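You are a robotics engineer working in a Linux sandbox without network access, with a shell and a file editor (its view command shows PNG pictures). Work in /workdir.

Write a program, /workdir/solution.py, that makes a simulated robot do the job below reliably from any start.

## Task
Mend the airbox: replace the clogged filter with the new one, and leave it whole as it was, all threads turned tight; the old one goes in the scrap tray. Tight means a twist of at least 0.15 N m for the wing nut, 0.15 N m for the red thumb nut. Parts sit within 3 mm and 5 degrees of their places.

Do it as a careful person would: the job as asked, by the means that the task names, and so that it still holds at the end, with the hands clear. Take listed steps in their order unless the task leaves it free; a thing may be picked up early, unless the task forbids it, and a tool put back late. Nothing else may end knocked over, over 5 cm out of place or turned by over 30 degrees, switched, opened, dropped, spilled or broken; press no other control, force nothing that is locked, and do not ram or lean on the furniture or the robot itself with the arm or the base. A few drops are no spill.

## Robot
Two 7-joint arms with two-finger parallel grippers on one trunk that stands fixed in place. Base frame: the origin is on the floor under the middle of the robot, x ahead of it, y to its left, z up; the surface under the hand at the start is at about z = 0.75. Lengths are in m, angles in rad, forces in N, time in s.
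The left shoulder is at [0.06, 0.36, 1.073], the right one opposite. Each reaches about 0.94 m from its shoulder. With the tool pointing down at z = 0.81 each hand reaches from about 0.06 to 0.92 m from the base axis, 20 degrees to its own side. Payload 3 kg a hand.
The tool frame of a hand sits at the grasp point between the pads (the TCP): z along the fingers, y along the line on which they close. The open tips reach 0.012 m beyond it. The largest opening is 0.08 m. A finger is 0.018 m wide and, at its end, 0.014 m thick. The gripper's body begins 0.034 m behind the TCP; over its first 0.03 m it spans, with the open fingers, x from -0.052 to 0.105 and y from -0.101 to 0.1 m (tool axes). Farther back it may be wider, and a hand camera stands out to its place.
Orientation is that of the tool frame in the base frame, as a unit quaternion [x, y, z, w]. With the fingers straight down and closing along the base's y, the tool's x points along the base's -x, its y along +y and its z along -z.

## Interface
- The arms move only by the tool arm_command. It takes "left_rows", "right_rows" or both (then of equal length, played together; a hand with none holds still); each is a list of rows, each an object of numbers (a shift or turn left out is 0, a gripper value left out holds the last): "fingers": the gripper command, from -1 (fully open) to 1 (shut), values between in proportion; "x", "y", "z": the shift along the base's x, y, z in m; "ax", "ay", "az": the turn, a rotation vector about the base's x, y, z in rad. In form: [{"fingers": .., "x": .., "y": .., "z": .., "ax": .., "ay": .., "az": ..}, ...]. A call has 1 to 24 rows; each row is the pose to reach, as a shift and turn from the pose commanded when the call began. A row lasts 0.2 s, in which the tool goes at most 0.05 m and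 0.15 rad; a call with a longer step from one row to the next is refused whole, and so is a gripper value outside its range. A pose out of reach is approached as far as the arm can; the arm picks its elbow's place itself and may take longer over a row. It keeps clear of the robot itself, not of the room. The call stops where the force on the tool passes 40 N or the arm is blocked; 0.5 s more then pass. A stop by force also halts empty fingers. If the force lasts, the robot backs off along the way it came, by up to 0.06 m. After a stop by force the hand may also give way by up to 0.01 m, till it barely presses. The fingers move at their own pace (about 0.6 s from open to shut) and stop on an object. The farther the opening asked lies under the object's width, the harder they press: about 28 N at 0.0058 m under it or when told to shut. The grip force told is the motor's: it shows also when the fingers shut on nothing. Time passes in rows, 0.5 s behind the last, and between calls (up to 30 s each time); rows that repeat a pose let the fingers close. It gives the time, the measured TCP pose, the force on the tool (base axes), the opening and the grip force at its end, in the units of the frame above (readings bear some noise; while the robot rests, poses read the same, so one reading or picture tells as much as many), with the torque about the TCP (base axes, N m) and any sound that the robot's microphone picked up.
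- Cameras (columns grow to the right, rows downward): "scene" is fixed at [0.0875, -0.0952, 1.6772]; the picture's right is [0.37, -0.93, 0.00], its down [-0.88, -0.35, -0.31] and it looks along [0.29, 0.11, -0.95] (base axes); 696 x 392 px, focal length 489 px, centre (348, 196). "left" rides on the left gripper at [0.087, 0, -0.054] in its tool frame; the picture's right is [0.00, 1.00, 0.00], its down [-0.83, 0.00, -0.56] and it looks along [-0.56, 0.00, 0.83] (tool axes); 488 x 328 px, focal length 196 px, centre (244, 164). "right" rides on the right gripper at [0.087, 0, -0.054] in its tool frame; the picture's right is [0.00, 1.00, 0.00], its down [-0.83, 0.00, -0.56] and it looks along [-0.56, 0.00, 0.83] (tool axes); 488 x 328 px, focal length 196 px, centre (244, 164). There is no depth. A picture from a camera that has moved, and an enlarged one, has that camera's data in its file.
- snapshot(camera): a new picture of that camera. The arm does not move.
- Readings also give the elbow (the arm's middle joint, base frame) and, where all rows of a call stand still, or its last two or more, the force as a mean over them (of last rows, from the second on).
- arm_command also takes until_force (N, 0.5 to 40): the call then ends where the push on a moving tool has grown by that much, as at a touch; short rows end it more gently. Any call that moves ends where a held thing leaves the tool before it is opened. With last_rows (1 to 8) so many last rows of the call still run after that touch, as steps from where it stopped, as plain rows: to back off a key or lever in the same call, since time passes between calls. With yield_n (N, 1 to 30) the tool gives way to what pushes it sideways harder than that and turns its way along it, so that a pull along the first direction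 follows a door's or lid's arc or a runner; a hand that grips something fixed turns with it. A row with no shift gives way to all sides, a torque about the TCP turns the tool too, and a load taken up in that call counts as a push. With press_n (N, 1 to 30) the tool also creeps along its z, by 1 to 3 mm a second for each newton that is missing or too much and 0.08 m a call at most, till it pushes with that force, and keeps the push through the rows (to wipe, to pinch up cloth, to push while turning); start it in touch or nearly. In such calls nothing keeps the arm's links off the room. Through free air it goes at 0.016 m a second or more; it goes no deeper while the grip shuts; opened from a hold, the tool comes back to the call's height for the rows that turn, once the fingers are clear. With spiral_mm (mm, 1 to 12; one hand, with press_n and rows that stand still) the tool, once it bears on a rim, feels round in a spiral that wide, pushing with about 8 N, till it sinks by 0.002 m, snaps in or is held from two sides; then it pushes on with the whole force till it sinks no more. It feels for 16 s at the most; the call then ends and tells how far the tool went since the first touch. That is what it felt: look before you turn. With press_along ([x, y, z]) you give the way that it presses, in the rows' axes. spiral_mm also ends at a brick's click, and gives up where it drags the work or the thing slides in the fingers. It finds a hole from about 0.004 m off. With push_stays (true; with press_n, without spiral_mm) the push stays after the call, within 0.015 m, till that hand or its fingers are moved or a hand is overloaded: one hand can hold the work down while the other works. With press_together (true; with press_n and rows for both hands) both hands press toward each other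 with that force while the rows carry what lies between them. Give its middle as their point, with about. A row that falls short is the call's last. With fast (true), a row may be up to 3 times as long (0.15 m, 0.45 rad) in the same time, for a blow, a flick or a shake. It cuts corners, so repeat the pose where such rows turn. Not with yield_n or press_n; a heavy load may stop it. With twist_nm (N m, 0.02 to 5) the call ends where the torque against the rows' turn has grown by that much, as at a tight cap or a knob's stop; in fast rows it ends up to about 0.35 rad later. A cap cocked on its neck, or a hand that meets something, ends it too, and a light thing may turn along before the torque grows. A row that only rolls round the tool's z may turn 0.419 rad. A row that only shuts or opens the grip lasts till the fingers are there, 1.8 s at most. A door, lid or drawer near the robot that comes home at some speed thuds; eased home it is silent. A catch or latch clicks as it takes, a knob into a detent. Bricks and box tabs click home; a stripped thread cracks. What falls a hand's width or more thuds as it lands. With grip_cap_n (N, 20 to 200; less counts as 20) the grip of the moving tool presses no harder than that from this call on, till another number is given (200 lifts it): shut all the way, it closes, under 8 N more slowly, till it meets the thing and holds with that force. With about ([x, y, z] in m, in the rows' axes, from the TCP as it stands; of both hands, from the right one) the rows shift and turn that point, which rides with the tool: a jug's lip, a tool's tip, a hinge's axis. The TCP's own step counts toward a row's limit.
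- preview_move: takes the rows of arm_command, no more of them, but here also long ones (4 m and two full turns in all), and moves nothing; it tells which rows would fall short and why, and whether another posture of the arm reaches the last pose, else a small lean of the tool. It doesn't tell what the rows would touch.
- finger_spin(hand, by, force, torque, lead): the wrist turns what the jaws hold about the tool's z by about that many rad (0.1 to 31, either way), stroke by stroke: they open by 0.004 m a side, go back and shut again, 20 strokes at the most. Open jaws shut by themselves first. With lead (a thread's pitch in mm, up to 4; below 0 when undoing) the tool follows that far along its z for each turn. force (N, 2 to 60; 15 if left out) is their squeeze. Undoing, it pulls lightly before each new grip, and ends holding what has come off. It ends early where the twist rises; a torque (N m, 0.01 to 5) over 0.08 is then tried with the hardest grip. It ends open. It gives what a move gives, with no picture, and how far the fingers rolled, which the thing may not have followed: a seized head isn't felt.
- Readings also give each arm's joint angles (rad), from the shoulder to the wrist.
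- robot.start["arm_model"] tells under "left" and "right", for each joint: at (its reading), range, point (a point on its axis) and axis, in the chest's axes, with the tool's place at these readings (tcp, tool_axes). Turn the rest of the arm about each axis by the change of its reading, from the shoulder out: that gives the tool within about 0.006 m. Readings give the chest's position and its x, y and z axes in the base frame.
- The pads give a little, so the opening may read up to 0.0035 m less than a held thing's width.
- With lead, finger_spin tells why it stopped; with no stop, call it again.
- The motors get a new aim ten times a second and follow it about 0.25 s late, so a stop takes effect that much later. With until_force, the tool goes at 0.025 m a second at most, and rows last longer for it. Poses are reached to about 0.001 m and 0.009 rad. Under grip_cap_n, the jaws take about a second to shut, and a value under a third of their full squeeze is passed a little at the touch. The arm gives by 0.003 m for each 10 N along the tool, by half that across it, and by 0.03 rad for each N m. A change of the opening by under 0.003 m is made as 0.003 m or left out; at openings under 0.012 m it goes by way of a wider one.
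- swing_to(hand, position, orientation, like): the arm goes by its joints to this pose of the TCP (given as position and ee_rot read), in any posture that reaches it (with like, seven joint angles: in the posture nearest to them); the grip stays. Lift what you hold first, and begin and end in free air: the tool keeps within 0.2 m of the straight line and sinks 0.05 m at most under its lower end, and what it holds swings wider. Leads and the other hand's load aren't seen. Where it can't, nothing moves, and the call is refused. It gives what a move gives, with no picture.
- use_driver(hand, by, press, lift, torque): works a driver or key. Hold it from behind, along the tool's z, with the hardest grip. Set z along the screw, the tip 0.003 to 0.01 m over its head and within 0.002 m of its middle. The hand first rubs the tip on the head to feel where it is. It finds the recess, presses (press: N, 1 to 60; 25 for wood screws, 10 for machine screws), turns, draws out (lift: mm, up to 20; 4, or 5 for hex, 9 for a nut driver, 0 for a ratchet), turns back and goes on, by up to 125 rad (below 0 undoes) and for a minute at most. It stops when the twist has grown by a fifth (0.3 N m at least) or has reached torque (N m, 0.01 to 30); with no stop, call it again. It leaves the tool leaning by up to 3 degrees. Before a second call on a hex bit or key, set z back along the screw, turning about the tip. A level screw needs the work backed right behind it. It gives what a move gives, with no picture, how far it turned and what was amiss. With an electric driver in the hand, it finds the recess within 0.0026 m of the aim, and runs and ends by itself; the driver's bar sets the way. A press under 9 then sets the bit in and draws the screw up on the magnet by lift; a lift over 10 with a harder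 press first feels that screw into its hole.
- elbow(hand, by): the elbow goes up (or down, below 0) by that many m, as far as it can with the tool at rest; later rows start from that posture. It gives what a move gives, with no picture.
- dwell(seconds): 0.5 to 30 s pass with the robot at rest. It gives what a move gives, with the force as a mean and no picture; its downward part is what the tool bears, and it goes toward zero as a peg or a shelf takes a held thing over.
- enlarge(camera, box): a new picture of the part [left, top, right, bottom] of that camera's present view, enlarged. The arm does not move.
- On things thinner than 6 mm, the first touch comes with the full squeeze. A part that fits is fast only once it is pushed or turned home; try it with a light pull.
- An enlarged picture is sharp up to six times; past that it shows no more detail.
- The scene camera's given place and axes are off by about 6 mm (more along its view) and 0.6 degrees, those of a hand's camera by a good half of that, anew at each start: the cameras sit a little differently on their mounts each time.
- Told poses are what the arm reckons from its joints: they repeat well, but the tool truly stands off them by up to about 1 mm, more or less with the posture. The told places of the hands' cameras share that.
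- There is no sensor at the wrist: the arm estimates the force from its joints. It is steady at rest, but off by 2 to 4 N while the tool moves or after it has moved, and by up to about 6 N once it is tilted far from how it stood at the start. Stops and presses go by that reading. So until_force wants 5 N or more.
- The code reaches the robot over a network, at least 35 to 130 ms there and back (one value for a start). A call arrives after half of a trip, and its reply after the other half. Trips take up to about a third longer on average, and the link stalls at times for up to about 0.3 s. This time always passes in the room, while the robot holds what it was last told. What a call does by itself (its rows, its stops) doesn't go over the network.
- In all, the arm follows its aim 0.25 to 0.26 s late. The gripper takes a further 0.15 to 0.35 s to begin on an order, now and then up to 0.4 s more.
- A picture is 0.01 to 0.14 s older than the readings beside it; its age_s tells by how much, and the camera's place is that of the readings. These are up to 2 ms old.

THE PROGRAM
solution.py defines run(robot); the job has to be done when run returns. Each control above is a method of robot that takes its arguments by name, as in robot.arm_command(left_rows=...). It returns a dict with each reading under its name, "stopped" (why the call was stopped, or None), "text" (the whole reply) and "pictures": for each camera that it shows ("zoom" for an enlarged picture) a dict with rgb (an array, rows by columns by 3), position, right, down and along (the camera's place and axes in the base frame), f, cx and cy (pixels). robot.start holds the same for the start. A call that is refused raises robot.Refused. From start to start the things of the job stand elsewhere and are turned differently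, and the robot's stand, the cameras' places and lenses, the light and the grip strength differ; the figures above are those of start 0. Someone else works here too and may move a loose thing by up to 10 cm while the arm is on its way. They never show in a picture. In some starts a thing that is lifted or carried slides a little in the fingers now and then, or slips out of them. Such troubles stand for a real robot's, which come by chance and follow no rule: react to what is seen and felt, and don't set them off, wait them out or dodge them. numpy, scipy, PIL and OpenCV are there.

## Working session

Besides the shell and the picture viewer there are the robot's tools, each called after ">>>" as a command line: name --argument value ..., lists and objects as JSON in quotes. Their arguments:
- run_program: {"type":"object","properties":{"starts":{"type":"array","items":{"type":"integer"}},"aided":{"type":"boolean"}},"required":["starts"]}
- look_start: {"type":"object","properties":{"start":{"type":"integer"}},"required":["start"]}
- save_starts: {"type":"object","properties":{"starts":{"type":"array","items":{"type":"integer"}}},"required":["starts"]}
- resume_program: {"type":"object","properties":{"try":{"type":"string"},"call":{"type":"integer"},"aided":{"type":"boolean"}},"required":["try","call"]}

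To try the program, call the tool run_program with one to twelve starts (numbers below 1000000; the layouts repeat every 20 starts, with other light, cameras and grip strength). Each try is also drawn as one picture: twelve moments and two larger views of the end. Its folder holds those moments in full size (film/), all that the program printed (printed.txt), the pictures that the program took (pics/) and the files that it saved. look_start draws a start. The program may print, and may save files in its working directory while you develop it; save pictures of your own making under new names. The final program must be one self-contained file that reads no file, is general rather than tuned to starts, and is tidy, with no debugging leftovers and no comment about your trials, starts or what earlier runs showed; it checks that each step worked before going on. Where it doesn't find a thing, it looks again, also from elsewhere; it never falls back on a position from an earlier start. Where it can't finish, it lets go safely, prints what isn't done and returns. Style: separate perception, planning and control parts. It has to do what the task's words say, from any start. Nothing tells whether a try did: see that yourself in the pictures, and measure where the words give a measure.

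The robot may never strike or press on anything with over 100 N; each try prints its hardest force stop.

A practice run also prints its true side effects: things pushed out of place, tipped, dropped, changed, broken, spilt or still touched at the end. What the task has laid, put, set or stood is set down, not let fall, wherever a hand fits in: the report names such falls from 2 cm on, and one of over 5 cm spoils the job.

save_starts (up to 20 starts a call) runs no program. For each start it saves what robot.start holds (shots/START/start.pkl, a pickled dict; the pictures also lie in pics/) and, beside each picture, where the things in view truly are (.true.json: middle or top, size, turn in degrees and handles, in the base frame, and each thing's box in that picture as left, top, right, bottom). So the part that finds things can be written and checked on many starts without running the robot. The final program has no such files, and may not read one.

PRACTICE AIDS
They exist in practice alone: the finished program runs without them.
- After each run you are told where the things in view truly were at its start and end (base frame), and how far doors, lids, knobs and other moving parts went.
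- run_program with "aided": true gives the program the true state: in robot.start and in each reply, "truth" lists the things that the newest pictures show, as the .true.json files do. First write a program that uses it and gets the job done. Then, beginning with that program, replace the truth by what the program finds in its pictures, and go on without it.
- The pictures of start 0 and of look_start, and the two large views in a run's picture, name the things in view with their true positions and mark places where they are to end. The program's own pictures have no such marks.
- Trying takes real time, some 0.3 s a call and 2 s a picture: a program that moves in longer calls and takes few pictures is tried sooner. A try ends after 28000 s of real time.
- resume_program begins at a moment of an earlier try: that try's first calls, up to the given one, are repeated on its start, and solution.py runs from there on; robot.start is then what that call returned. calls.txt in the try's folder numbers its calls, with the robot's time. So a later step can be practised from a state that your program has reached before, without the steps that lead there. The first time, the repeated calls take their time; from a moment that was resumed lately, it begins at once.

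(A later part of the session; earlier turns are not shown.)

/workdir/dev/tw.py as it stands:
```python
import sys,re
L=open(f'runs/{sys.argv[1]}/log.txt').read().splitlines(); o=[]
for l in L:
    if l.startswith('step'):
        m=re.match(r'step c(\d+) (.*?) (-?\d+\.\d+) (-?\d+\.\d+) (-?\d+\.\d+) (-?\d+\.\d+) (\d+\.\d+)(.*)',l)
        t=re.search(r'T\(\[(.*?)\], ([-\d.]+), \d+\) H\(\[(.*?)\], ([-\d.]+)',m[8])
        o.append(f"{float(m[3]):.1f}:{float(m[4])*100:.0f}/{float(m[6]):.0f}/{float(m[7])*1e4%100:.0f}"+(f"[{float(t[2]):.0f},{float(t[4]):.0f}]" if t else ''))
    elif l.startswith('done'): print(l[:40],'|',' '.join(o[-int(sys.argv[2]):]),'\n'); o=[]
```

>>> run_program --starts '[40,41,42,43,44,45,46,47,48,49,50,51]' --aided true

```text
start 40: the program ran to its end; ended at 1140 s after 716 calls; force stops 0; side effects: none; picture: runs/025_start40/film.png
truly, at the start (base frame, m): air filter housing middle [0.377, -0.069, 0.795], turned -103.0 degrees; new filter middle [0.349, -0.277, 0.779], turned -87.0 degrees; housing cover middle [0.363, -0.066, 0.836], turned -103.0 degrees; red thumb nut middle [0.382, 0.012, 0.833], turned -103.0 degrees; red thumb nut middle [0.345, -0.144, 0.833], turned -103.0 degrees; airbox leaflet middle [0.647, -0.074, 0.883], turned -96.0 degrees; scrap tray middle [0.348, 0.138, 0.765], turned -95.0 degrees
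truly, at the end (base frame, m): air filter housing middle [0.379, -0.072, 0.795], turned -104.0 degrees; housing cover middle [0.365, -0.068, 0.836], turned -105.0 degrees; red thumb nut middle [0.505, -0.231, 0.759], turned -86.0 degrees; red thumb nut middle [0.363, -0.192, 0.761], turned -101.0 degrees; clogged filter middle [0.349, 0.138, 0.783], turned -90.0 degrees; scrap tray top [0.348, 0.138, 0.754], turned -95.0 degrees; airbox leaflet middle [0.648, -0.074, 0.883], turned -96.0 degrees; scrap tray middle [0.348, 0.138, 0.765], turned -95.0 degrees
The wing nut bears 0.30 N m.
Stopped: there is no room to put the right thumb nut down. Not done: fit the right thumb nut; fit the left thumb nut.
cpu 165

start 41: the program ran to its end; ended at 1267 s after 834 calls; force stops 0; side effects: none; picture: runs/025_start41/film.png
truly, at the start (base frame, m): air filter housing middle [0.394, -0.065, 0.795], turned -104.0 degrees; new filter middle [0.385, -0.295, 0.779], turned -45.0 degrees; housing cover middle [0.38, -0.062, 0.836], turned -104.0 degrees; red thumb nut middle [0.4, 0.016, 0.833], turned -104.0 degrees; red thumb nut middle [0.361, -0.14, 0.833], turned -104.0 degrees; scrap tray top [0.413, 0.193, 0.754], turned -81.0 degrees; airbox leaflet middle [0.656, 0.054, 0.883], turned -86.0 degrees; scrap tray middle [0.413, 0.193, 0.765], turned -81.0 degrees
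truly, at the end (base frame, m): air filter housing middle [0.334, 0.031, 0.795], turned 153.0 degrees; housing cover middle [0.341, 0.043, 0.836], turned 153.0 degrees; red thumb nut middle [0.412, 0.007, 0.833], turned 105.0 degrees; red thumb nut middle [0.27, 0.08, 0.833], turned 110.0 degrees; clogged filter middle [0.555, 0.239, 0.783], turned -73.0 degrees; scrap tray top [0.566, 0.248, 0.754], turned -66.0 degrees; airbox leaflet middle [0.716, 0.041, 0.883], turned -100.0 degrees
The wing nut bears 0.30 N m.
The right thumb nut bears 0.30 N m.
Stopped: the left thumb nut does not screw down. Not done: fit the left thumb nut.
cpu 53

start 42: the program ran to its end; ended at 813 s after 449 calls; force stops 0; side effects: none; picture: runs/025_start42/film.png
truly, at the start (base frame, m): air filter housing middle [0.469, -0.102, 0.795], turned -83.0 degrees; new filter middle [0.507, -0.424, 0.779], turned -100.0 degrees; housing cover middle [0.455, -0.103, 0.836], turned -83.0 degrees; red thumb nut middle [0.446, -0.024, 0.833], turned -83.0 degrees; red thumb nut middle [0.464, -0.183, 0.833], turned -83.0 degrees; scrap tray top [0.423, 0.146, 0.754], turned -64.0 degrees; airbox leaflet middle [0.746, -0.084, 0.883], turned -83.0 degrees; scrap tray middle [0.423, 0.146, 0.765], turned -64.0 degrees
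truly, at the end (base frame, m): air filter housing middle [0.47, -0.106, 0.795], turned -103.0 degrees; new filter middle [0.456, -0.102, 0.783], turned -112.0 degrees; filter end plate middle [0.456, -0.103, 0.819], turned -71.0 degrees; housing cover middle [0.377, -0.473, 0.766], turned -75.0 degrees; wing nut middle [0.451, -0.083, 0.823], turned -2.0 degrees; red thumb nut middle [0.406, -0.308, 0.759], turned 3.0 degrees; red thumb nut middle [0.616, -0.307, 0.759], turned -86.0 degrees; clogged filter middle [0.426, 0.146, 0.783], turned -89.0 degrees; airbox leaflet middle [0.746, -0.084, 0.883], turned -83.0 degrees; scrap tray middle [0.423, 0.146, 0.765], turned -64.0 degrees
Stopped: the wing nut is not on its stud. Not done: fit the wing nut; fit the cover; fit the right thumb nut; fit the left thumb nut.
cpu 106

start 43: the program ran to its end; ended at 909 s after 522 calls; force stops 0; side effects: none; picture: runs/025_start43/film.png
truly, at the start (base frame, m): air filter housing middle [0.369, 0.045, 0.795], turned -92.0 degrees; new filter middle [0.424, -0.173, 0.779], turned 11.0 degrees; housing cover middle [0.355, 0.046, 0.836], turned -92.0 degrees; red thumb nut middle [0.358, 0.126, 0.833], turned -92.0 degrees; red thumb nut middle [0.352, -0.034, 0.833], turned -92.0 degrees; scrap tray top [0.381, 0.297, 0.754], turned -100.0 degrees; scrap tray middle [0.381, 0.297, 0.765], turned -100.0 degrees; airbox leaflet middle [0.6, 0.126, 0.883], turned -83.0 degrees
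truly, at the end (base frame, m): air filter housing middle [0.368, 0.044, 0.795], turned -89.0 degrees; new filter middle [0.355, 0.044, 0.783], turned 12.0 degrees; filter end plate middle [0.355, 0.044, 0.819], turned -169.0 degrees; housing cover middle [0.399, -0.338, 0.766], turned -44.0 degrees; wing nut middle [0.354, 0.044, 0.835], turned -126.0 degrees; red thumb nut middle [0.533, -0.128, 0.759], turned -27.0 degrees; red thumb nut middle [0.28, 0.339, 0.759], turned -68.0 degrees; clogged filter middle [0.384, 0.295, 0.783], turned -106.0 degrees; scrap tray top [0.381, 0.297, 0.754], turned -100.0 degrees; airbox leaflet middle [0.602, 0.131, 0.883], turned -83.0 degrees; scrap tray middle [0.381, 0.297, 0.765], turned -100.0 degrees
Stopped: no safe way for the hand. Not done: fit the wing nut; fit the cover; fit the right thumb nut; fit the left thumb nut.
cpu 121

start 44: the program ran to its end; ended at 1121 s after 720 calls; force stops 0; side effects: none; picture: runs/025_start44/film.png
truly, at the start (base frame, m): air filter housing middle [0.531, 0.0, 0.795], turned -102.0 degrees; new filter middle [0.561, -0.269, 0.779], turned 127.0 degrees; housing cover middle [0.517, 0.003, 0.836], turned -102.0 degrees; red thumb nut middle [0.534, 0.081, 0.833], turned -102.0 degrees; red thumb nut middle [0.5, -0.075, 0.833], turned -102.0 degrees; scrap tray top [0.535, 0.226, 0.754], turned -123.0 degrees; scrap tray middle [0.535, 0.226, 0.765], turned -123.0 degrees; airbox leaflet middle [0.816, -0.068, 0.883], turned -85.0 degrees
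truly, at the end (base frame, m): air filter housing middle [0.53, -0.002, 0.795], turned -98.0 degrees; new filter middle [0.516, 0.0, 0.783], turned 119.0 degrees; housing cover middle [0.517, 0.0, 0.836], turned -97.0 degrees; red thumb nut middle [0.527, 0.079, 0.833], turned -111.0 degrees; red thumb nut middle [0.506, -0.079, 0.833], turned -116.0 degrees; clogged filter middle [0.537, 0.227, 0.783], turned -100.0 degrees; scrap tray top [0.535, 0.227, 0.754], turned -123.0 degrees; scrap tray middle [0.535, 0.227, 0.765], turned -123.0 degrees
The wing nut bears 0.31 N m.
The right thumb nut bears 0.27 N m.
The left thumb nut bears 0.21 N m.
The airbox is mended.
cpu 78

start 45: the program ran to its end; ended at 519 s after 276 calls; force stops 0; side effects: none; picture: runs/025_start45/film.png
truly, at the start (base frame, m): air filter housing middle [0.486, -0.03, 0.795], turned -93.0 degrees; new filter middle [0.572, -0.237, 0.779], turned -133.0 degrees; housing cover middle [0.472, -0.03, 0.836], turned -93.0 degrees; red thumb nut middle [0.476, 0.05, 0.833], turned -93.0 degrees; red thumb nut middle [0.468, -0.11, 0.833], turned -93.0 degrees; scrap tray top [0.502, 0.164, 0.754], turned -84.0 degrees; airbox leaflet middle [0.701, 0.099, 0.883], turned -93.0 degrees; scrap tray middle [0.502, 0.164, 0.765], turned -84.0 degrees
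truly, at the end (base frame, m): air filter housing middle [0.486, -0.031, 0.795], turned -90.0 degrees; new filter middle [0.572, -0.237, 0.779], turned -133.0 degrees; filter end plate middle [0.743, -0.226, 0.757], turned 3.0 degrees; housing cover middle [0.459, -0.405, 0.766], turned -89.0 degrees; wing nut middle [0.458, -0.255, 0.758], turned 89.0 degrees; red thumb nut middle [0.459, 0.271, 0.759], turned 5.0 degrees; red thumb nut middle [0.594, -0.362, 0.759], turned 32.0 degrees; clogged filter middle [0.491, 0.015, 0.798], turned -156.0 degrees; scrap tray top [0.502, 0.164, 0.754], turned -84.0 degrees; scrap tray middle [0.502, 0.164, 0.765], turned -84.0 degrees; airbox leaflet middle [0.701, 0.099, 0.883], turned -93.0 degrees
Stopped: the clogged filter lies where the hand cannot get at it. Not done: put the clogged filter in the tray; fit the new filter; fit the end plate; fit the wing nut; fit the cover; fit the right thumb nut; fit the left thumb nut.
cpu 53

start 46: the program ran to its end; ended at 898 s after 298 calls; force stops 0; side effects: none; picture: runs/025_start46/film.png
truly, at the start (base frame, m): air filter housing middle [0.358, -0.081, 0.795], turned -100.0 degrees; new filter middle [0.355, -0.277, 0.779], turned -106.0 degrees; housing cover middle [0.344, -0.078, 0.836], turned -100.0 degrees; red thumb nut middle [0.359, 0.0, 0.833], turned -100.0 degrees; red thumb nut middle [0.33, -0.157, 0.833], turned -100.0 degrees; scrap tray top [0.391, 0.166, 0.754], turned -86.0 degrees; airbox leaflet middle [0.608, -0.136, 0.883], turned -93.0 degrees; scrap tray middle [0.391, 0.166, 0.765], turned -86.0 degrees
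truly, at the end (base frame, m): air filter housing middle [0.36, -0.083, 0.795], turned -100.0 degrees; new filter middle [0.355, -0.277, 0.779], turned -106.0 degrees; filter end plate middle [0.346, -0.08, 0.819], turned -100.0 degrees; housing cover middle [0.375, -0.276, 0.828], turned -116.0 degrees; wing nut middle [0.346, -0.08, 0.835], turned -100.0 degrees; red thumb nut middle [0.277, 0.16, 0.759], turned -85.0 degrees; red thumb nut middle [0.503, 0.115, 0.759], turned -118.0 degrees; clogged filter middle [0.346, -0.08, 0.783], turned -100.0 degrees; scrap tray top [0.391, 0.166, 0.754], turned -86.0 degrees; airbox leaflet middle [0.608, -0.136, 0.883], turned -93.0 degrees; scrap tray middle [0.391, 0.166, 0.765], turned -86.0 degrees
Stopped: the cover was not found. Not done: take off the cover; take off the wing nut; take off the end plate; put the clogged filter in the tray; fit the new filter; fit the end plate; fit the wing nut; fit the cover; fit the right thumb nut; fit the left thumb nut.
cpu 500

start 47: the program ran to its end; ended at 1064 s after 697 calls; force stops 0; side effects: none; picture: runs/025_start47/film.png
truly, at the start (base frame, m): air filter housing middle [0.445, -0.007, 0.795], turned -70.0 degrees; new filter middle [0.383, -0.252, 0.779], turned 170.0 degrees; housing cover middle [0.431, -0.012, 0.836], turned -70.0 degrees; red thumb nut middle [0.405, 0.064, 0.833], turned -70.0 degrees; red thumb nut middle [0.458, -0.087, 0.833], turned -70.0 degrees; scrap tray top [0.474, 0.258, 0.754], turned -92.0 degrees; scrap tray middle [0.474, 0.258, 0.765], turned -92.0 degrees; airbox leaflet middle [0.689, 0.117, 0.883], turned -92.0 degrees
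truly, at the end (base frame, m): air filter housing middle [0.443, -0.007, 0.795], turned -71.0 degrees; housing cover middle [0.43, -0.011, 0.836], turned -71.0 degrees; red thumb nut middle [0.404, 0.064, 0.833], turned -95.0 degrees; red thumb nut middle [0.455, -0.087, 0.833], turned -106.0 degrees; clogged filter middle [0.474, 0.258, 0.783], turned -88.0 degrees; scrap tray top [0.474, 0.258, 0.754], turned -92.0 degrees; airbox leaflet middle [0.689, 0.117, 0.883], turned -92.0 degrees; scrap tray middle [0.474, 0.258, 0.765], turned -92.0 degrees
The wing nut bears 0.29 N m.
The right thumb nut bears 0.30 N m.
The left thumb nut bears 0.19 N m.
The airbox is mended.
cpu 55

start 48: the program ran to its end; ended at 901 s after 565 calls; force stops 0; side effects: none; picture: runs/025_start48/film.png
truly, at the start (base frame, m): air filter housing middle [0.501, -0.119, 0.795], turned -100.0 degrees; new filter middle [0.567, -0.348, 0.779], turned -44.0 degrees; housing cover middle [0.487, -0.116, 0.836], turned -100.0 degrees; red thumb nut middle [0.501, -0.038, 0.833], turned -100.0 degrees; red thumb nut middle [0.474, -0.195, 0.833], turned -100.0 degrees; scrap tray top [0.48, 0.136, 0.754], turned -76.0 degrees; scrap tray middle [0.48, 0.136, 0.765], turned -76.0 degrees; airbox leaflet middle [0.781, -0.191, 0.883], turned -87.0 degrees
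truly, at the end (base frame, m): air filter housing middle [0.503, -0.118, 0.795], turned -101.0 degrees; new filter middle [0.489, -0.115, 0.783], turned -52.0 degrees; filter end plate middle [0.489, -0.115, 0.819], turned -135.0 degrees; housing cover middle [0.456, -0.366, 0.766], turned -105.0 degrees; wing nut middle [0.489, -0.115, 0.835], turned 43.0 degrees; red thumb nut middle [0.589, 0.144, 0.759], turned 143.0 degrees; red thumb nut middle [0.421, -0.537, 0.759], turned -130.0 degrees; clogged filter middle [0.482, 0.136, 0.783], turned -89.0 degrees; scrap tray top [0.48, 0.136, 0.754], turned -76.0 degrees; scrap tray middle [0.48, 0.136, 0.765], turned -76.0 degrees; airbox leaflet middle [0.781, -0.191, 0.883], turned -87.0 degrees
The wing nut bears 0.31 N m.
Stopped: the housing was not found. Not done: fit the cover; fit the right thumb nut; fit the left thumb nut.
cpu 85

start 49: the program ran to its end; ended at 808 s after 470 calls; force stops 0; side effects: none; picture: runs/025_start49/film.png
truly, at the start (base frame, m): air filter housing middle [0.394, -0.027, 0.795], turned -104.0 degrees; new filter middle [0.366, -0.311, 0.779], turned 11.0 degrees; housing cover middle [0.38, -0.024, 0.836], turned -104.0 degrees; red thumb nut middle [0.399, 0.054, 0.833], turned -104.0 degrees; red thumb nut middle [0.361, -0.101, 0.833], turned -104.0 degrees; scrap tray top [0.364, 0.261, 0.754], turned -86.0 degrees; airbox leaflet middle [0.667, -0.066, 0.883], turned -102.0 degrees; scrap tray middle [0.364, 0.261, 0.765], turned -86.0 degrees
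truly, at the end (base frame, m): air filter housing middle [0.396, -0.03, 0.795], turned -102.0 degrees; new filter middle [0.382, -0.027, 0.783], turned -1.0 degrees; filter end plate middle [0.399, -0.084, 0.793], turned 4.0 degrees; housing cover middle [0.52, 0.186, 0.766], turned -105.0 degrees; wing nut middle [0.265, 0.214, 0.758], turned 90.0 degrees; red thumb nut middle [0.445, -0.205, 0.759], turned 3.0 degrees; red thumb nut middle [0.479, -0.236, 0.759], turned -87.0 degrees; clogged filter middle [0.363, 0.262, 0.783], turned -88.0 degrees; scrap tray top [0.364, 0.261, 0.754], turned -86.0 degrees; airbox leaflet middle [0.667, -0.066, 0.883], turned -102.0 degrees; scrap tray middle [0.364, 0.261, 0.765], turned -86.0 degrees
Stopped: the end plate was not found. Not done: fit the end plate; fit the wing nut; fit the cover; fit the right thumb nut; fit the left thumb nut.
cpu 138

start 50: the program ran to its end; ended at 818 s after 288 calls; force stops 0; side effects: none; picture: runs/025_start50/film.png
truly, at the start (base frame, m): air filter housing middle [0.374, -0.01, 0.795], turned -98.0 degrees; new filter middle [0.393, -0.202, 0.779], turned 155.0 degrees; housing cover middle [0.36, -0.009, 0.836], turned -98.0 degrees; red thumb nut middle [0.371, 0.071, 0.833], turned -98.0 degrees; red thumb nut middle [0.35, -0.088, 0.833], turned -98.0 degrees; scrap tray top [0.43, 0.308, 0.754], turned -99.0 degrees; airbox leaflet middle [0.616, -0.027, 0.883], turned -91.0 degrees; scrap tray middle [0.43, 0.308, 0.765], turned -99.0 degrees
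truly, at the end (base frame, m): air filter housing middle [0.375, -0.012, 0.795], turned -97.0 degrees; new filter middle [0.392, -0.203, 0.779], turned 155.0 degrees; filter end plate middle [0.361, -0.01, 0.819], turned -97.0 degrees; housing cover middle [0.393, -0.128, 0.841], turned -66.0 degrees; wing nut middle [0.361, -0.01, 0.835], turned -97.0 degrees; red thumb nut middle [0.46, 0.191, 0.759], turned 44.0 degrees; red thumb nut middle [0.309, 0.327, 0.759], turned -86.0 degrees; clogged filter middle [0.361, -0.01, 0.783], turned -97.0 degrees; scrap tray top [0.43, 0.308, 0.754], turned -99.0 degrees; airbox leaflet middle [0.616, -0.027, 0.883], turned -91.0 degrees
Stopped: the cover lies where the hand cannot get at it. Not done: take off the cover; take off the wing nut; take off the end plate; put the clogged filter in the tray; fit the new filter; fit the end plate; fit the wing nut; fit the cover; fit the right thumb nut; fit the left thumb nut.
cpu 423

start 51: the program ran to its end; ended at 668 s after 385 calls; force stops 0; side effects: none; picture: runs/025_start51/film.png
truly, at the start (base frame, m): air filter housing middle [0.482, 0.052, 0.795], turned -90.0 degrees; new filter middle [0.55, -0.203, 0.779], turned -144.0 degrees; housing cover middle [0.468, 0.051, 0.836], turned -90.0 degrees; red thumb nut middle [0.467, 0.131, 0.833], turned -90.0 degrees; red thumb nut middle [0.468, -0.029, 0.833], turned -90.0 degrees; scrap tray top [0.447, 0.28, 0.754], turned -106.0 degrees; airbox leaflet middle [0.775, 0.01, 0.883], turned -102.0 degrees; scrap tray middle [0.447, 0.28, 0.765], turned -106.0 degrees
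truly, at the end (base frame, m): air filter housing middle [0.481, 0.052, 0.795], turned -82.0 degrees; new filter middle [0.481, 0.039, 0.788], turned -150.0 degrees; filter end plate middle [0.424, -0.382, 0.757], turned -52.0 degrees; housing cover middle [0.409, -0.199, 0.766], turned -90.0 degrees; wing nut middle [0.648, 0.055, 0.758], turned 90.0 degrees; red thumb nut middle [0.501, -0.35, 0.759], turned -53.0 degrees; red thumb nut middle [0.53, -0.319, 0.759], turned 1.0 degrees; clogged filter middle [0.448, 0.278, 0.783], turned -93.0 degrees; scrap tray top [0.447, 0.28, 0.754], turned -106.0 degrees; scrap tray middle [0.447, 0.28, 0.765], turned -106.0 degrees
Stopped: the new filter lies where the hand cannot get at it. Not done: fit the new filter; fit the end plate; fit the wing nut; fit the cover; fit the right thumb nut; fit the left thumb nut.
cpu 95
```

```bash
cd /workdir && python3 dev/sum.py 025
```

```text
start40 S 
    INJ SLIP:cc137 H:cc139 cl1 exc152(0.28 e81 t29/28) cl1 exc163(0.62 e1 t27/28) STALE:rtc174 exc188(0.67 e1 t0/0) 
    INJ SLIP:epc252 H:epc254 cl2 exc265(0.81 e2 t0/0) wn=0.30 low:rtc481=0.35 H:rtc481 cl1 exc496(0.71 e1 t83/83) exc519(0.65 e6 t7/62) S exc551(0.57 e4 t92/62) | step 11
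start41 S S S wn=0.30 
    INJ SLIP:rtc442 H:rtc444 cl1 exc456(0.77 e1 t0/0) 
    INJ SLIP:rtc471 H:rtc473 cl1 exc485(0.54 e27 t88/0) cl0 cl1 exc500(0.55 e30 t92/0) H:rtc506 cl0 cl1 exc522(0.53 e18 t84/0) cl1 exc534(0.77 e1 t4/0) miss:rtc551 felt=-0.9 STALE:hc628 rt=0.30 S miss:ltc661 felt=-1.0 lt=0.31 STALE:rtc757 STALE:cc757 STALE:nfc757 STALE:stc757 STALE:hc757 MOVED:af757 MOVED:al757 MOVED:st757 STALE:nfc765 STALE:rtc771 STALE:cc771 STALE:hc771 STALE:rtc773 STALE:nfc773 STALE:rtc775 STALE:cc775 STALE:hc775 STALE:cc777 STALE:nfc777 STALE:hc777 lt=0.16 STALE:cfc784 STALE:nfc802 STALE:hc808 STALE:cc814 STALE:nfc814 STALE:hc816 STALE:cc818 STALE:nfc818 STALE:hc820 STALE:cc822 STALE:nfc822 STALE:hc824 lt=0.21 | step 12
start42 S S 
    INJ SLIP:wnc305 H:wnc307 cl2 exc320(0.72 e0 t0/0) exc347(0.67 e1 t0/0) S miss:wnc371 felt=-1.7 STALE:wnc392 wn=0.00 H:wnc398 exc410(0.39 e24 t9/0) cl3 exc422(0.54 e66 t121/0) exc428(0.50 e57 t81/0) cl1 exc439(0.55 e64 t122/0) S | step 9
start43 S low:rtc78=0.44 H:rtc78 cl1 exc93(0.70 e1 t0/0) HARDc95 HARDc96 HARDc97 HARDc99 HARDc100 S low:ltc107=0.45 H:ltc107 exc119(0.76 e1 t0/0) S 
    INJ SLIP:cc182 H:cc184 cl2 exc195(0.69 e1 t15/15) exc218(0.67 e1 t0/0) 
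    INJ SLIP:wnc263 H:wnc265 cl1 exc277(0.80 e1 t0/0) S 
    INJ SLIP:epc294 H:epc296 cl1 exc308(0.78 e0 t0/0) 
    INJ SLIP:epc374 H:epc376 cl2 exc388(0.87 e0 t0/0) S wn=0.30 S | step 9
start44 
    INJ SLIP:rtc66 H:rtc68 cl1 exc80(0.80 e1 t0/0) S SLIP:epc211 H:epc213 cl2 exc224(0.80 e0 t0/0) 
    INJ SLIP:epc311 H:epc313 cl2 exc324(0.84 e1 t0/0) 
    INJ SLIP:wnc364 H:wnc366 cl3 exc377(0.23 e178 t121/0) exc384(0.75 e1 t0/0) S wn=0.31 rt=0.27 lt=0.21 | step 12
start45 S S 
    INJ SLIP:cfc232 H:cfc234 cl2 exc245(0.40 e134 t90/86) exc252(0.42 e2 t91/86) cl2 exc263(0.44 e2 t87/86) cl2 exc274(0.48 e122 t89/86) | step 6
start46 S S 
    INJ SLIP:cc140 H:cc142 cl2 exc153(0.32 e223 t8/7) exc157(0.21 e114 t27/7) cl2 exc168(0.36 e205 t25/7) exc176(0.24 e126 t22/7) cl2 exc187(0.35 e196 t28/7) exc195(0.27 e198 t0/7) cl2 exc206(0.41 e189 t23/7) exc214(0.22 e234 t14/7) cl2 exc225(0.43 e184 t17/7) exc232(0.25 e131 t24/7) cl0 cl0 cl2 exc248(0.41 e192 t15/7) exc256(0.26 e183 t0/7) cl1 exc267(0.38 e194 t6/7) cl2 exc278(0.38 e192 t14/7) exc285(0.28 e471 t0/7) cl1 exc296(0.29 e472 t5/7) | step 3
start47 S 
    INJ SLIP:rtc70 H:rtc72 cl1 exc85(0.73 e1 t0/0) exc112(0.78 e0 t0/0) 
    INJ SLIP:ltc149 H:ltc151 cl1 exc163(0.78 e0 t0/0) 
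    INJ SLIP:nfc298 H:nfc300 cl1 exc311(0.86 e3 t0/0) wn=0.29 rt=0.30 lt=0.19 | step 12
start48 S 
    INJ SLIP:rtc70 H:rtc72 cl2 exc84(0.69 e1 t0/0) exc114(0.74 e1 t0/0) S low:ltc121=0.46 H:ltc121 exc133(0.76 e2 t0/0) 
    INJ SLIP:epc340 H:epc342 cl2 exc353(0.86 e1 t0/0) 
    INJ SLIP:epc367 H:epc369 cl2 exc380(0.45 e70 t22/0) exc387(0.83 e1 t0/0) S wn=0.31 STALE:hc535 low:hc537=0.44 H:hc537 low:hc542=0.26 low:hc544=0.18 low:hc548=0.16 low:hc552=0.22 | step 10
start49 S 
    INJ SLIP:rtc69 H:rtc71 cl1 exc83(0.78 e0 t0/0) S S miss:nfc272 felt=0.0 
    INJ SLIP:epc294 H:epc296 cl2 exc307(0.77 e1 t0/0) 
    INJ SLIP:epc321 H:epc323 cl2 exc334(0.28 e56 t24/65) exc341(0.26 e136 t35/65) cl2 exc352(0.34 e57 t15/65) exc360(0.45 e84 t36/65) cl2 exc370(0.23 e83 t7/65) exc377(0.33 e55 t16/65) cl2 exc389(0.46 e129 t35/65) cl2 exc400(0.16 e51 t11/65) cl2 exc411(0.38 e61 t13/65) exc420(0.19 e44 t24/65) cl2 exc432(0.34 e47 t36/65) exc439(0.00 e84 t0/65) cl2 exc450(0.21) exc457(0.00 e34 t0/65) cl0 cl0 cl0 | step 8
start50 S low:rtc76=0.42 H:rtc76 cl1 exc88(0.77 e2 t0/0) S 
    INJ SLIP:cc151 H:cc153 cl2 exc164(0.57 e9 t8/11) H:cc170 cl2 exc181(0.39 e23 t0/11) exc188(0.44 e117 t17/11) cl2 exc200(0.42 e23 t13/11) exc207(0.42 e115 t25/11) cl2 exc218(0.42 e119 t27/11) exc226(0.35 e124 t0/11) cl2 exc237(0.45 e11 t15/11) exc244(0.46 e117 t27/11) cl2 exc255(0.43 e116 t28/11) exc263(0.26 e175 t6/11) cl0 cl2 exc278(0.22 e117 t27/11) exc285(0.48 e114 t26/11) S | step 3
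start51 
    INJ SLIP:epc204 H:epc206 cl2 exc217(0.74 e1 t27/28) SLIP:epc227 H:epc229 cl2 exc241(0.75 e0 t24/24) exc264(0.83 e1 t0/0) S 
    INJ SLIP:nfc307 H:nfc309 cl1 exc319(0.52 e44 t90/6) cl1 exc330(0.48 e46 t91/6) cl1 exc341(0.58 e42 t15/6) H:nfc350 STALE:nfc353 cl1 exc361(0.51 e49 t90/6) cl1 exc372(0.48 e45 t91/6) cl1 exc383(0.55 e55 t91/6) | step 7
```

```bash
cd /workdir && python3 dev/tw.py 025_start41 30; grep -n "STALE\|MOVED" runs/025_start41/log.txt | head -8 | cut -c1-170; awk '/^done c6[0-9]* right/,/^grip c6[0-9]* left/' runs/025_start41/log.txt | cut -c1-190 | head -30
```

```text
done c394 wing nut 0.2977 T([0.376, -0.0 | 3.4:-5/9/26 3.2:-9/10/25 3.1:-0/12/25 2.9:-7/9/25 2.8:1/8/24 2.7:-2/7/24 2.5:7/8/24 2.4:-6/10/23 2.2:-6/12/23 2.1:-0/10/23 2.0:-5/10/22 1.8:-3/12/22 1.7:-9/12/22 1.5:-10/9/22 1.4:-6/10/21 1.3:10/12/21[76,-106] 1.2:4/10/21 1.1:13/6/21[65,-106] 1.0:7/7/19 0.8:-3/8/16 0.7:2/10/14 0.6:22/8/14[60,-106] 0.5:10/8/13[56,-106] 0.4:22/11/13[53,-106] 0.3:24/8/13[49,-106] 0.3:19/6/12[46,-106] 0.2:31/12/12[42,-106] 0.1:31/12/12[38,-106] 0.1:40/9/12[35,-106] 

done c630 right thumb nut 0.2956 T([0.35 | 3.4:-0/12/6 3.2:5/10/6 3.1:15/9/5[-20,-107] 3.0:2/11/5 2.9:3/9/5 2.7:11/10/4[-40,-107] 2.7:15/9/3[-44,-107] 2.6:2/10/3 2.5:3/10/2 2.3:-0/10/2 2.2:9/10/2[-73,-107] 2.1:13/8/2[-77,-107] 2.0:-0/9/2 1.9:3/8/2 1.8:1/8/2 1.6:4/10/1 1.5:2/8/1 1.3:14/11/0[-121,-107] 1.3:9/9/0[-125,-107] 1.2:12/10/99[-129,-107] 1.1:18/10/99[-133,-107] 1.1:20/10/98[-137,-107] 1.0:27/11/97[-141,-107] 99.0:31/8/0[-145,-108] 99.0:46/7/0[-149,-108] 99.0:31/3/99[-154,-111] 99.0:10/7/99[-159,-115] 

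done c730 left thumb nut 0.3133 T([0.416 | 3.4:-3/9/10 3.2:-8/10/10 3.1:2/9/9 2.9:-1/10/9 2.8:-0/9/9 2.7:-1/10/8 2.5:7/9/8 2.4:-9/10/7 2.2:1/9/7 2.1:7/10/7 2.0:3/8/6 1.8:-3/9/6 1.7:-1/8/6 1.5:2/8/7 1.4:-10/8/7 1.3:1/8/7 1.1:14/7/6[-118,-114] 1.1:21/7/6[-122,-114] 1.0:28/9/6[-126,-114] 0.9:37/10/5[-130,-114] 99.0:40/6/1[-132,-114] 99.0:42/6/1[-136,-114] 99.0:18/4/0[-140,-117] 99.0:25/3/0[-144,-121] 

done c779 left thumb nut 0.1623 T([0.414 | 7.9:22/8/15[152,-163] 7.8:49/10/14[152,-163] 7.7:32/5/12[151,-163] 99.0:19/6/7[151,-163] 99.0:15/4/7[151,-163] 99.0:44/4/6[151,-163] 99.0:20/3/6[146,-167] 99.0:11/1/4[142,-172] 99.0:22/1/4[137,-176] 99.0:12/1/4[133,179] 

done c826 left thumb nut 0.2114 T([0.412 | 7.1:16/8/17[133,179] 7.0:25/10/14[133,179] 6.9:34/9/13[132,179] 6.9:34/9/14[130,177] 99.0:39/7/5[129,176] 99.0:37/6/3[126,174] 99.0:11/4/2[122,169] 99.0:24/5/2[118,165] 99.0:19/5/1[114,162] 99.0:25/1/1[110,158] 99.0:17/2/1[105,153] 

627:STALE c628 housing [ 0.37 -0.06] -> [0.399, -0.076, 0.795] -115.0 0
772:STALE c757 right thumb nut [ 0.35 -0.14] -> [0.263, -0.039, 0.833] 154.0 0
773:STALE c757 cover [ 0.39 -0.07] -> [0.339, -0.016, 0.836] -163.0 0
774:STALE c757 new filter [ 0.39 -0.07] -> [0.34, -0.015, 0.783] -113.0 0
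775:STALE c757 scrap tray [0.41 0.19] -> [0.566, 0.248, 0.765] -66.0 0
776:STALE c757 housing [ 0.39 -0.07] -> [0.343, -0.029, 0.795] -163.0 0
777:   MOVED 757 air filter housing [0.387, -0.071, 0.795] -121.0 [0.343, -0.029, 0.795] -163.0
778:   MOVED 757 airbox leaflet [0.656, 0.054, 0.883] -86.0 [0.716, 0.041, 0.883] -100.0
done c630 right thumb nut 0.2956 T([0.352, -0.143, 0.833], -159.0, 0) H([0.399, -0.076], -115.0)
  c631 t992 n1  p[0.3514, -0.1424, 0.8399] y3.11 F[-0.1, -1.1, 1.6] Mz-0.06 w0.0364 g0.0 q0.0,0.3  
  c632 t993 n4  p[0.3512, -0.1426, 0.8847] y3.11 F[0.5, -1.1, 0.3] Mz-0.11 w0.0364 g0.1 q-0.2,0.3  
  c633 t994 n1  p[0.3514, -0.1428, 0.8913] y3.11 F[0.6, -0.3, 0.3] Mz-0.08 w0.0364 g0.0 q-0.2,0.3  
  c634 t996 n9  p[0.3509, -0.1426, 0.8915] y-0.30 F[-0.9, -0.8, 0.2] Mz-0.06 w0.0364 g0.1 q-0.2,0.7  
rise c636 right thumb nut at[0.3508, -0.142, 0.824] yaw-16.9 err[-1.16  0.99 -0.  ] tyaw-69.0 tilt0 0.7832 -0.0000
STEP c636 12
  c637 t998 n4  p[0.3513, -0.1424, 0.9902] y-0.29 F[0.4, -1.5, 0.0] Mz-0.06 w0.0364 g0.1 q-0.6,0.6  
  c638 t999 n3  p[0.3432, -0.0922, 0.9906] y0.00 F[1.6, -1.8, 0.4] Mz-0.12 w0.0364 g0.0 q-0.5,0.7  
  c639 t1001 n0 {'hand': 'right', 'position': [0.34348768757200937, -0.09216659843276676, 0.99], 'like': [0.7570116543778921, 0.0, 0.0, 2.667, 0.0, 0.88, 0.7570116543778921], 'orientation': 
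straightened c639 [ 0.73 -0.36  0.03  2.69  0.01  0.82  0.75]
  c640 t1004 n10  p[0.307, 0.1796, 0.9901] y-0.00 F[1.4, -2.4, 0.4] Mz0.04 w0.0364 g0.1 q0.2,0.3  
  c641 t1006 n6  p[0.3076, 0.18, 0.8116] y-0.00 F[0.0, -1.3, 1.3] Mz0.02 w0.0364 g0.1 q0.6,0.2  
sight c643 left thumb nut at[0.3068, 0.1801, 0.75] yaw-0.3 err[-1.2   0.14  0.  ] tyaw4.0 tilt0 0.7274
grip c643 left thumb nut [0.307, 0.18, 0.766, -0.006, 0.0]
```

View /workdir/runs/025_start41/film.png

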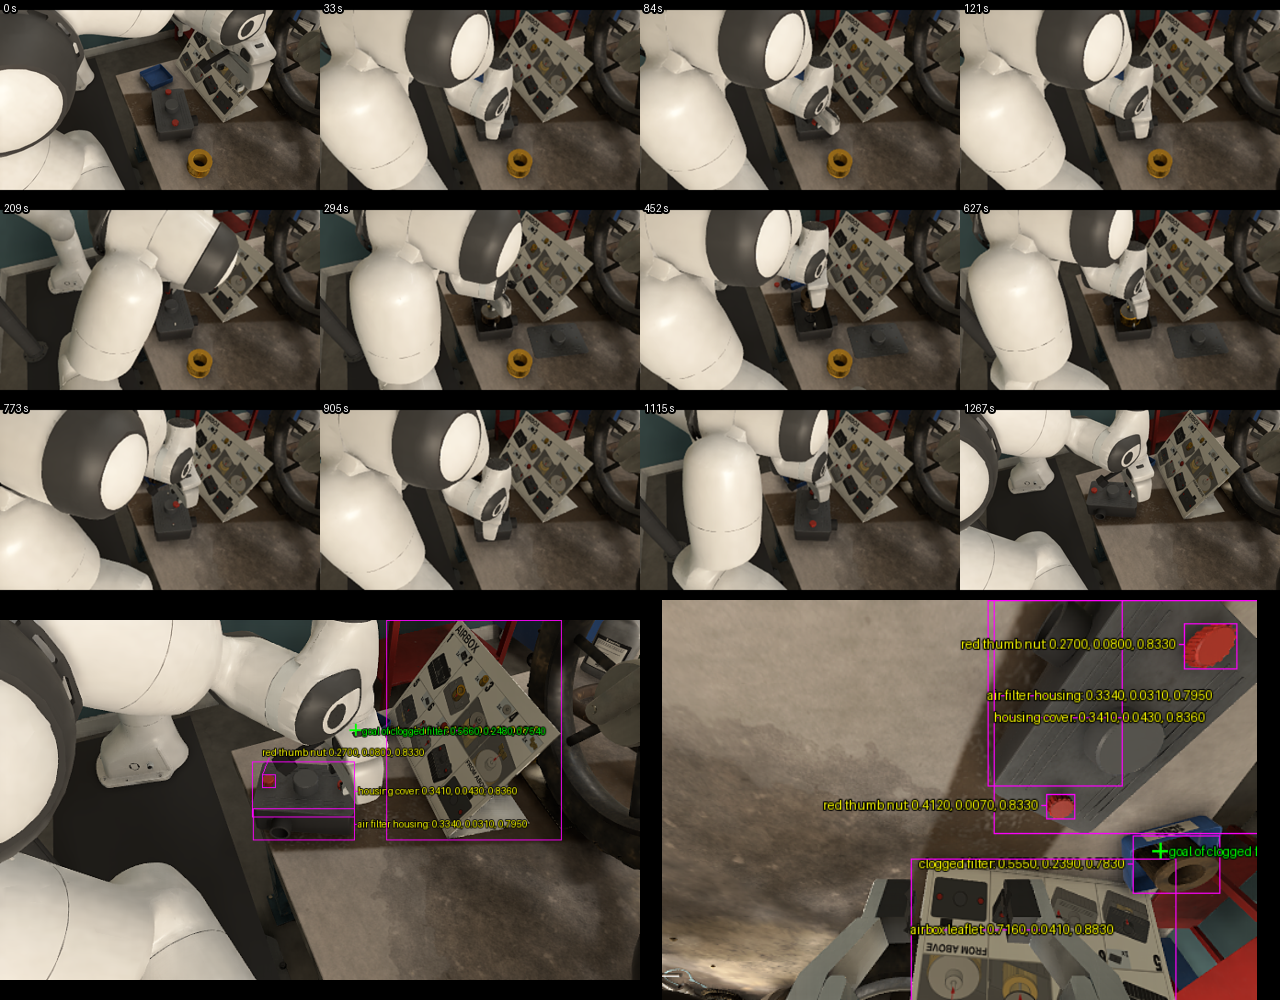

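```bash
cd /workdir && awk '/^done c730/,/^STALE c757/' runs/025_start41/log.txt | cut -c1-175; grep -h "^rise" runs/025_start*/log.txt | awk '{print $3,$NF}' | awk '$2<0.004{a[$1]=a[$1]" "$2*1000} $2>=0.004{b[$1]=b[$1]" "$2*1000} END{for(k in a) print k,a[k],"|",b[k]}'
```

```text
done c730 left thumb nut 0.3133 T([0.416, 0.005, 0.833], -145.0, 0) H([0.388, -0.071], -121.0)
  c731 t1156 n1  p[0.4164, 0.0058, 0.8401] y-2.88 F[0.3, -0.4, 1.1] Mz0.0 w0.0364 g0.0 q0.4,0.7  
  c732 t1157 n4  p[0.4158, 0.0056, 0.8848] y-2.88 F[-0.9, -1.7, 0.2] Mz0.08 w0.0364 g0.0 q0.3,0.8  
  c733 t1158 n1  p[0.4162, 0.0057, 0.8913] y-2.88 F[-1.1, -0.8, 0.0] Mz0.05 w0.0364 g0.1 q0.3,0.8  
  c734 t1160 n10  p[0.4166, 0.0058, 0.8916] y-0.45 F[0.7, -2.0, 0.8] Mz-0.03 w0.0364 g0.1 q0.2,0.3  
rise c736 left thumb nut at[0.4125, 0.0067, 0.8277] yaw-25.1 err[-3.48  1.69  3.69] tyaw-55.0 tilt0 0.7415 0.0037
  c737 t1162 n1  p[0.4126, 0.0062, 0.8891] y-0.44 F[-0.1, -1.7, 1.8] Mz-0.01 w0.0364 g0.1 q0.2,0.3  
sight c739 left thumb nut at[0.4128, 0.0071, 0.8277] yaw-25.1 err[-3.24  2.12  3.69] tyaw-55.0 tilt0 0.7516
grip c739 left thumb nut [0.413, 0.007, 0.844, -0.44, 0.0]
  c740 t1164 n5 {'until_force': 8} p[0.413, 0.0068, 0.8661] y-0.44 F[0.7, -1.5, 2.6] Mz-0.01 w0.0364 g0.0 q0.2,0.3  
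  c741 t1165 n6 {'until_force': 8} p[0.4129, 0.0067, 0.8432] y-0.44 F[-1.0, -1.0, 2.2] Mz-0.01 w0.0364 g0.0 q0.3,0.3  
  c742 t1171 n24  p[0.4129, 0.0069, 0.8433] y-0.28 F[-0.3, -0.3, 1.5] Mz0.09 w0.0228 g42.1 q0.3,0.3  
  c743 t1178 n23  p[0.4129, 0.0072, 0.843] y-0.28 F[-0.6, 0.0, 1.6] Mz-0.26 w0.0225 g42.1 q0.3,0.3  
  c744 t1184 n23  p[0.4129, 0.0066, 0.8424] y-0.27 F[0.4, -1.9, 1.1] Mz0.0 w0.0223 g42.2 q0.3,0.3  
  c745 t1190 n21  p[0.4125, 0.0072, 0.842] y0.52 F[-1.0, -2.5, 3.5] Mz0.09 w0.0229 g41.6 q0.3,0.4  
  c746 t1192 n1  p[0.4125, 0.0073, 0.842] y0.52 F[-0.2, -1.4, 1.8] Mz0.01 w0.0358 g0.0 q0.3,0.4  
  c747 t1192 n2  p[0.4131, 0.0071, 0.8426] y0.44 F[-0.3, -0.5, 1.3] Mz-0.06 w0.0358 g0.1 q0.3,0.4  
  c748 t1194 n2  p[0.4128, 0.0073, 0.8431] y0.36 F[0.7, -1.5, 0.8] Mz-0.02 w0.0358 g0.1 q0.3,0.4  
  c749 t1194 n2  p[0.4128, 0.0072, 0.844] y0.28 F[0.2, -1.2, 1.2] Mz-0.14 w0.0358 g0.1 q0.3,0.4  
  c750 t1196 n2  p[0.4129, 0.007, 0.8449] y0.20 F[0.3, -1.1, 0.2] Mz-0.06 w0.0358 g0.0 q0.3,0.3  
  c751 t1196 n2  p[0.4126, 0.0073, 0.8453] y0.12 F[-0.7, -0.6, 0.5] Mz0.06 w0.0358 g0.1 q0.3,0.3  
  c752 t1198 n2  p[0.4132, 0.0069, 0.8458] y0.04 F[0.4, -0.9, 0.8] Mz0.08 w0.0358 g0.1 q0.3,0.3  
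  c753 t1198 n2  p[0.4134, 0.0073, 0.8458] y0.53 F[0.4, -2.3, 0.9] Mz0.03 w0.0358 g0.1 q0.3,0.4  
  c754 t1199 n1  p[0.413, 0.0074, 0.847] y0.52 F[-0.3, -1.2, 0.3] Mz-0.02 w0.0358 g0.0 q0.3,0.4  
  c755 t1203 n12  p[0.413, 0.0073, 0.8415] y-2.51 F[0.3, -2.8, 2.9] Mz0.06 w0.0226 g41.9 q0.5,1.0  
  c756 t1204 n2  p[0.4136, 0.008, 0.8415] y-2.64 F[1.0, 0.1, 7.8] Mz0.16 w0.0226 g41.8 q0.5,0.9  
STALE c757 right thumb nut [ 0.35 -0.14] -> [0.263, -0.039, 0.833] 154.0 0
left  3.7 1.1 -0.1 -0.2 |  6.2 6.1 4.6 6.2 5.8 6 6 6 6 6.1 6 6 6.1
right  0 -0.1 -0.1 |  6 6.3 5.7 6 6 5.8 6.3 6 8.8 5.5 5.7 5.9
wing  -0.3 -0.3 0.1 -0.6 0.1 |  6.6 6.8 6.3 6 6.3 6.6 6.6 6.6 6.3 6.4 6.7
```

```bash
cd /workdir && awk '/^examined c347/,/^STALE c392/' runs/025_start42/log.txt | cut -c1-185 | grep -v "n[0-9]*  p.*F\[.*q.*  $" ; echo; grep -h "^hold\|^fit\|^stud" runs/025_start*/log.txt | grep -A2 "^hold.*wing" | grep -B2 "^fit" | grep -v "^--" | cut -c1-175 | sed 's/at\[[^]]*\]//'
```

```text
examined c347 wing nut at[0.4815, -0.2914, 0.75] yaw-108.3 err[0.54 0.61 0.  ] tyaw251.0 tilt0 0.0000 [0.4815, -0.2919, 0.758] 0.6783
  c350 t620 n0 {'hand': 'right', 'position': [0.3874118707746106, -0.1481003377164803, 0.99], 'like': [0.5744015365381624, 0.0, 0.0, 2.606, 0.0, 1.203, 0.5744015365381624], 'orientation
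straightened c350 [ 0.41 -0.37  0.17  2.68  0.09  0.82  0.51]
sight c354 wing nut at[0.4816, -0.2916, 0.75] yaw-109.5 err[0.62 0.42 0.  ] tyaw251.0 tilt0 0.7915
grip c355 wing nut [0.482, -0.292, 0.766, 1.23, -0.2]
  c357 t629 n5 {'until_force': 8} p[0.4798, -0.2965, 0.7869] y1.23 F[0.7, -0.8, 4.4] Mz0.1 w0.0459 g0.1 q0.3,-0.3  
  c358 t631 n6 {'until_force': 8} p[0.482, -0.2912, 0.766] y1.23 F[1.4, 0.4, 2.7] Mz0.1 w0.0459 g0.2 q0.4,-0.2  
sight c365 housing at[0.456, -0.1036, 0.75] yaw7.6 err[-0.12 -0.76  0.  ] tyaw8.0 tilt0 0.7387
hold c366 wing nut at[0.457, -0.1032, 0.8623] yaw-168.5 err[ 4.58  0.87 -2.82] tyaw188.0 tilt11 0.7563 p[-1.41 -0.22 18.26] r[ 17.11   2.03 175.51]
stud c367 [-0.14 -0.06  0.  ] 0.6686
  c369 t642 n1 {'until_force': 8} p[0.4509, -0.1044, 0.8667] y0.13 F[0.3, 0.1, 3.8] Mz0.06 w0.0333 g38.0 q0.1,-0.3  
  c370 t643 n1 {'until_force': 8} p[0.4509, -0.1043, 0.8605] y0.13 F[-0.3, -0.8, 2.4] Mz0.02 w0.0333 g38.5 q0.1,-0.3  
  c371 t644 n5 {'until_force': 6} p[0.4511, -0.104, 0.856] y0.13 F[-0.8, -2.4, 4.6] Mz0.11 w0.0333 g38.4 q0.2,-0.3 STOP row 5 : force on tool changed by as much as was asked; comma 
fit c371 wing nut 0.0053 [0.14 0.12]
  c372 t652 n2 {'press_n': 8, 'spiral_mm': 3} p[0.4483, -0.1072, 0.8428] y0.13 F[-0.1, -0.1, 5.1] Mz0.16 w0.0333 g38.1 q0.2,-0.3 STOP row 2 : it sank and bears again, or is held from tw
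  c373 t654 n5 {'until_force': 6} p[0.4485, -0.107, 0.8489] y0.13 F[0.2, 0.6, 2.7] Mz-0.1 w0.0333 g37.6 q0.2,-0.3  
felt c373 wing nut -0.0017 [-2.46 -2.88]
sight c377 wing nut at[0.4425, -0.108, 0.8332] yaw-172.4 err[-5.46 -1.    6.2 ] tyaw188.0 tilt0 0.7225
sight c380 wing nut at[0.4436, -0.1085, 0.8332] yaw-169.6 err[-4.38 -1.54  6.2 ] tyaw188.0 tilt0 0.7390
grip c381 wing nut [0.444, -0.109, 0.849, 1.752, 0.0]
  c383 t662 n5 {'until_force': 8} p[0.4438, -0.108, 0.8704] y1.75 F[0.3, -1.3, 2.8] Mz0.04 w0.0462 g0.1 q0.1,-0.2  
  c384 t664 n6 {'until_force': 8} p[0.4435, -0.1092, 0.8489] y1.75 F[-0.4, -2.1, 1.0] Mz0.02 w0.0462 g0.0 q0.2,-0.2  
  c391 t697 n19  p[0.4439, -0.1083, 0.8468] y-0.07 F[-2.3, -1.5, 0.1] Mz0.03 w0.0 g29.5 q0.2,-0.5 STOP row 19 : held thing left tool; commanded pose is now measure 
STALE c392 wing nut [ 0.44 -0.11] -> [0.45, -0.084, 0.823] -2.0 0

hold c359 wing nut  yaw-11.3 err[ 1.49 -0.64 -0.16] tyaw-11.0 tilt0 0.7796 p[-1.51 -0.65 16.46] r[ 0.    0.31 -0.21]
stud c360 [0.3  0.08 0.  ] 0.6087
fit c365 wing nut -0.0009 [-0.28 -0.33]
hold c311 wing nut  yaw165.2 err[-0.9   0.83 -1.  ] tyaw166.0 tilt0 0.7759 p[-0.18  0.75 16.2 ] r[   0.35    0.   -178.78]
stud c312 [-0.04  0.15  0.  ] 0.5803
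fit c317 wing nut -0.0005 [-0.25 -0.46]
hold c366 wing nut  yaw-168.5 err[ 4.58  0.87 -2.82] tyaw188.0 tilt11 0.7563 p[-1.41 -0.22 18.26] r[ 17.11   2.03 175.51]
stud c367 [-0.14 -0.06  0.  ] 0.6686
fit c371 wing nut 0.0053 [0.14 0.12]
hold c430 wing nut  yaw2.4 err[ 0.03 -0.16 -0.11] tyaw3.0 tilt0 0.8302 p[-0.54  0.33 16.01] r[-0.    0.03  0.71]
stud c431 [0.07 0.05 0.  ] 0.7310
fit c436 wing nut -0.0002 [ 0.39 -0.55]
hold c402 wing nut  yaw174.7 err[ 0.16 -0.22 -0.53] tyaw-5.0 tilt0 0.8198 p[-0.78  0.16 17.12] r[  -0.04   -0.   -179.47]
stud c403 [0.11 0.   0.  ] 0.6180
fit c408 wing nut -0.0009 [-0.26  0.03]
hold c377 wing nut  yaw-158.5 err[ 0.04  0.06 -0.16] tyaw202.0 tilt0 0.8244 p[-0.89  0.4  16.86] r[   0.17    0.   -179.47]
stud c378 [0.09 0.15 0.  ] 0.6694
fit c383 wing nut -0.0002 [0.21 0.04]
hold c428 wing nut  yaw171.3 err[ 1.68 -0.77 -0.05] tyaw172.0 tilt0 0.7870 p[-0.77  0.02 16.16] r[ -0.     0.   179.77]
stud c429 [ 0.03 -0.02  0.  ] 0.6767
fit c434 wing nut -0.0005 [-0.49  0.08]
```

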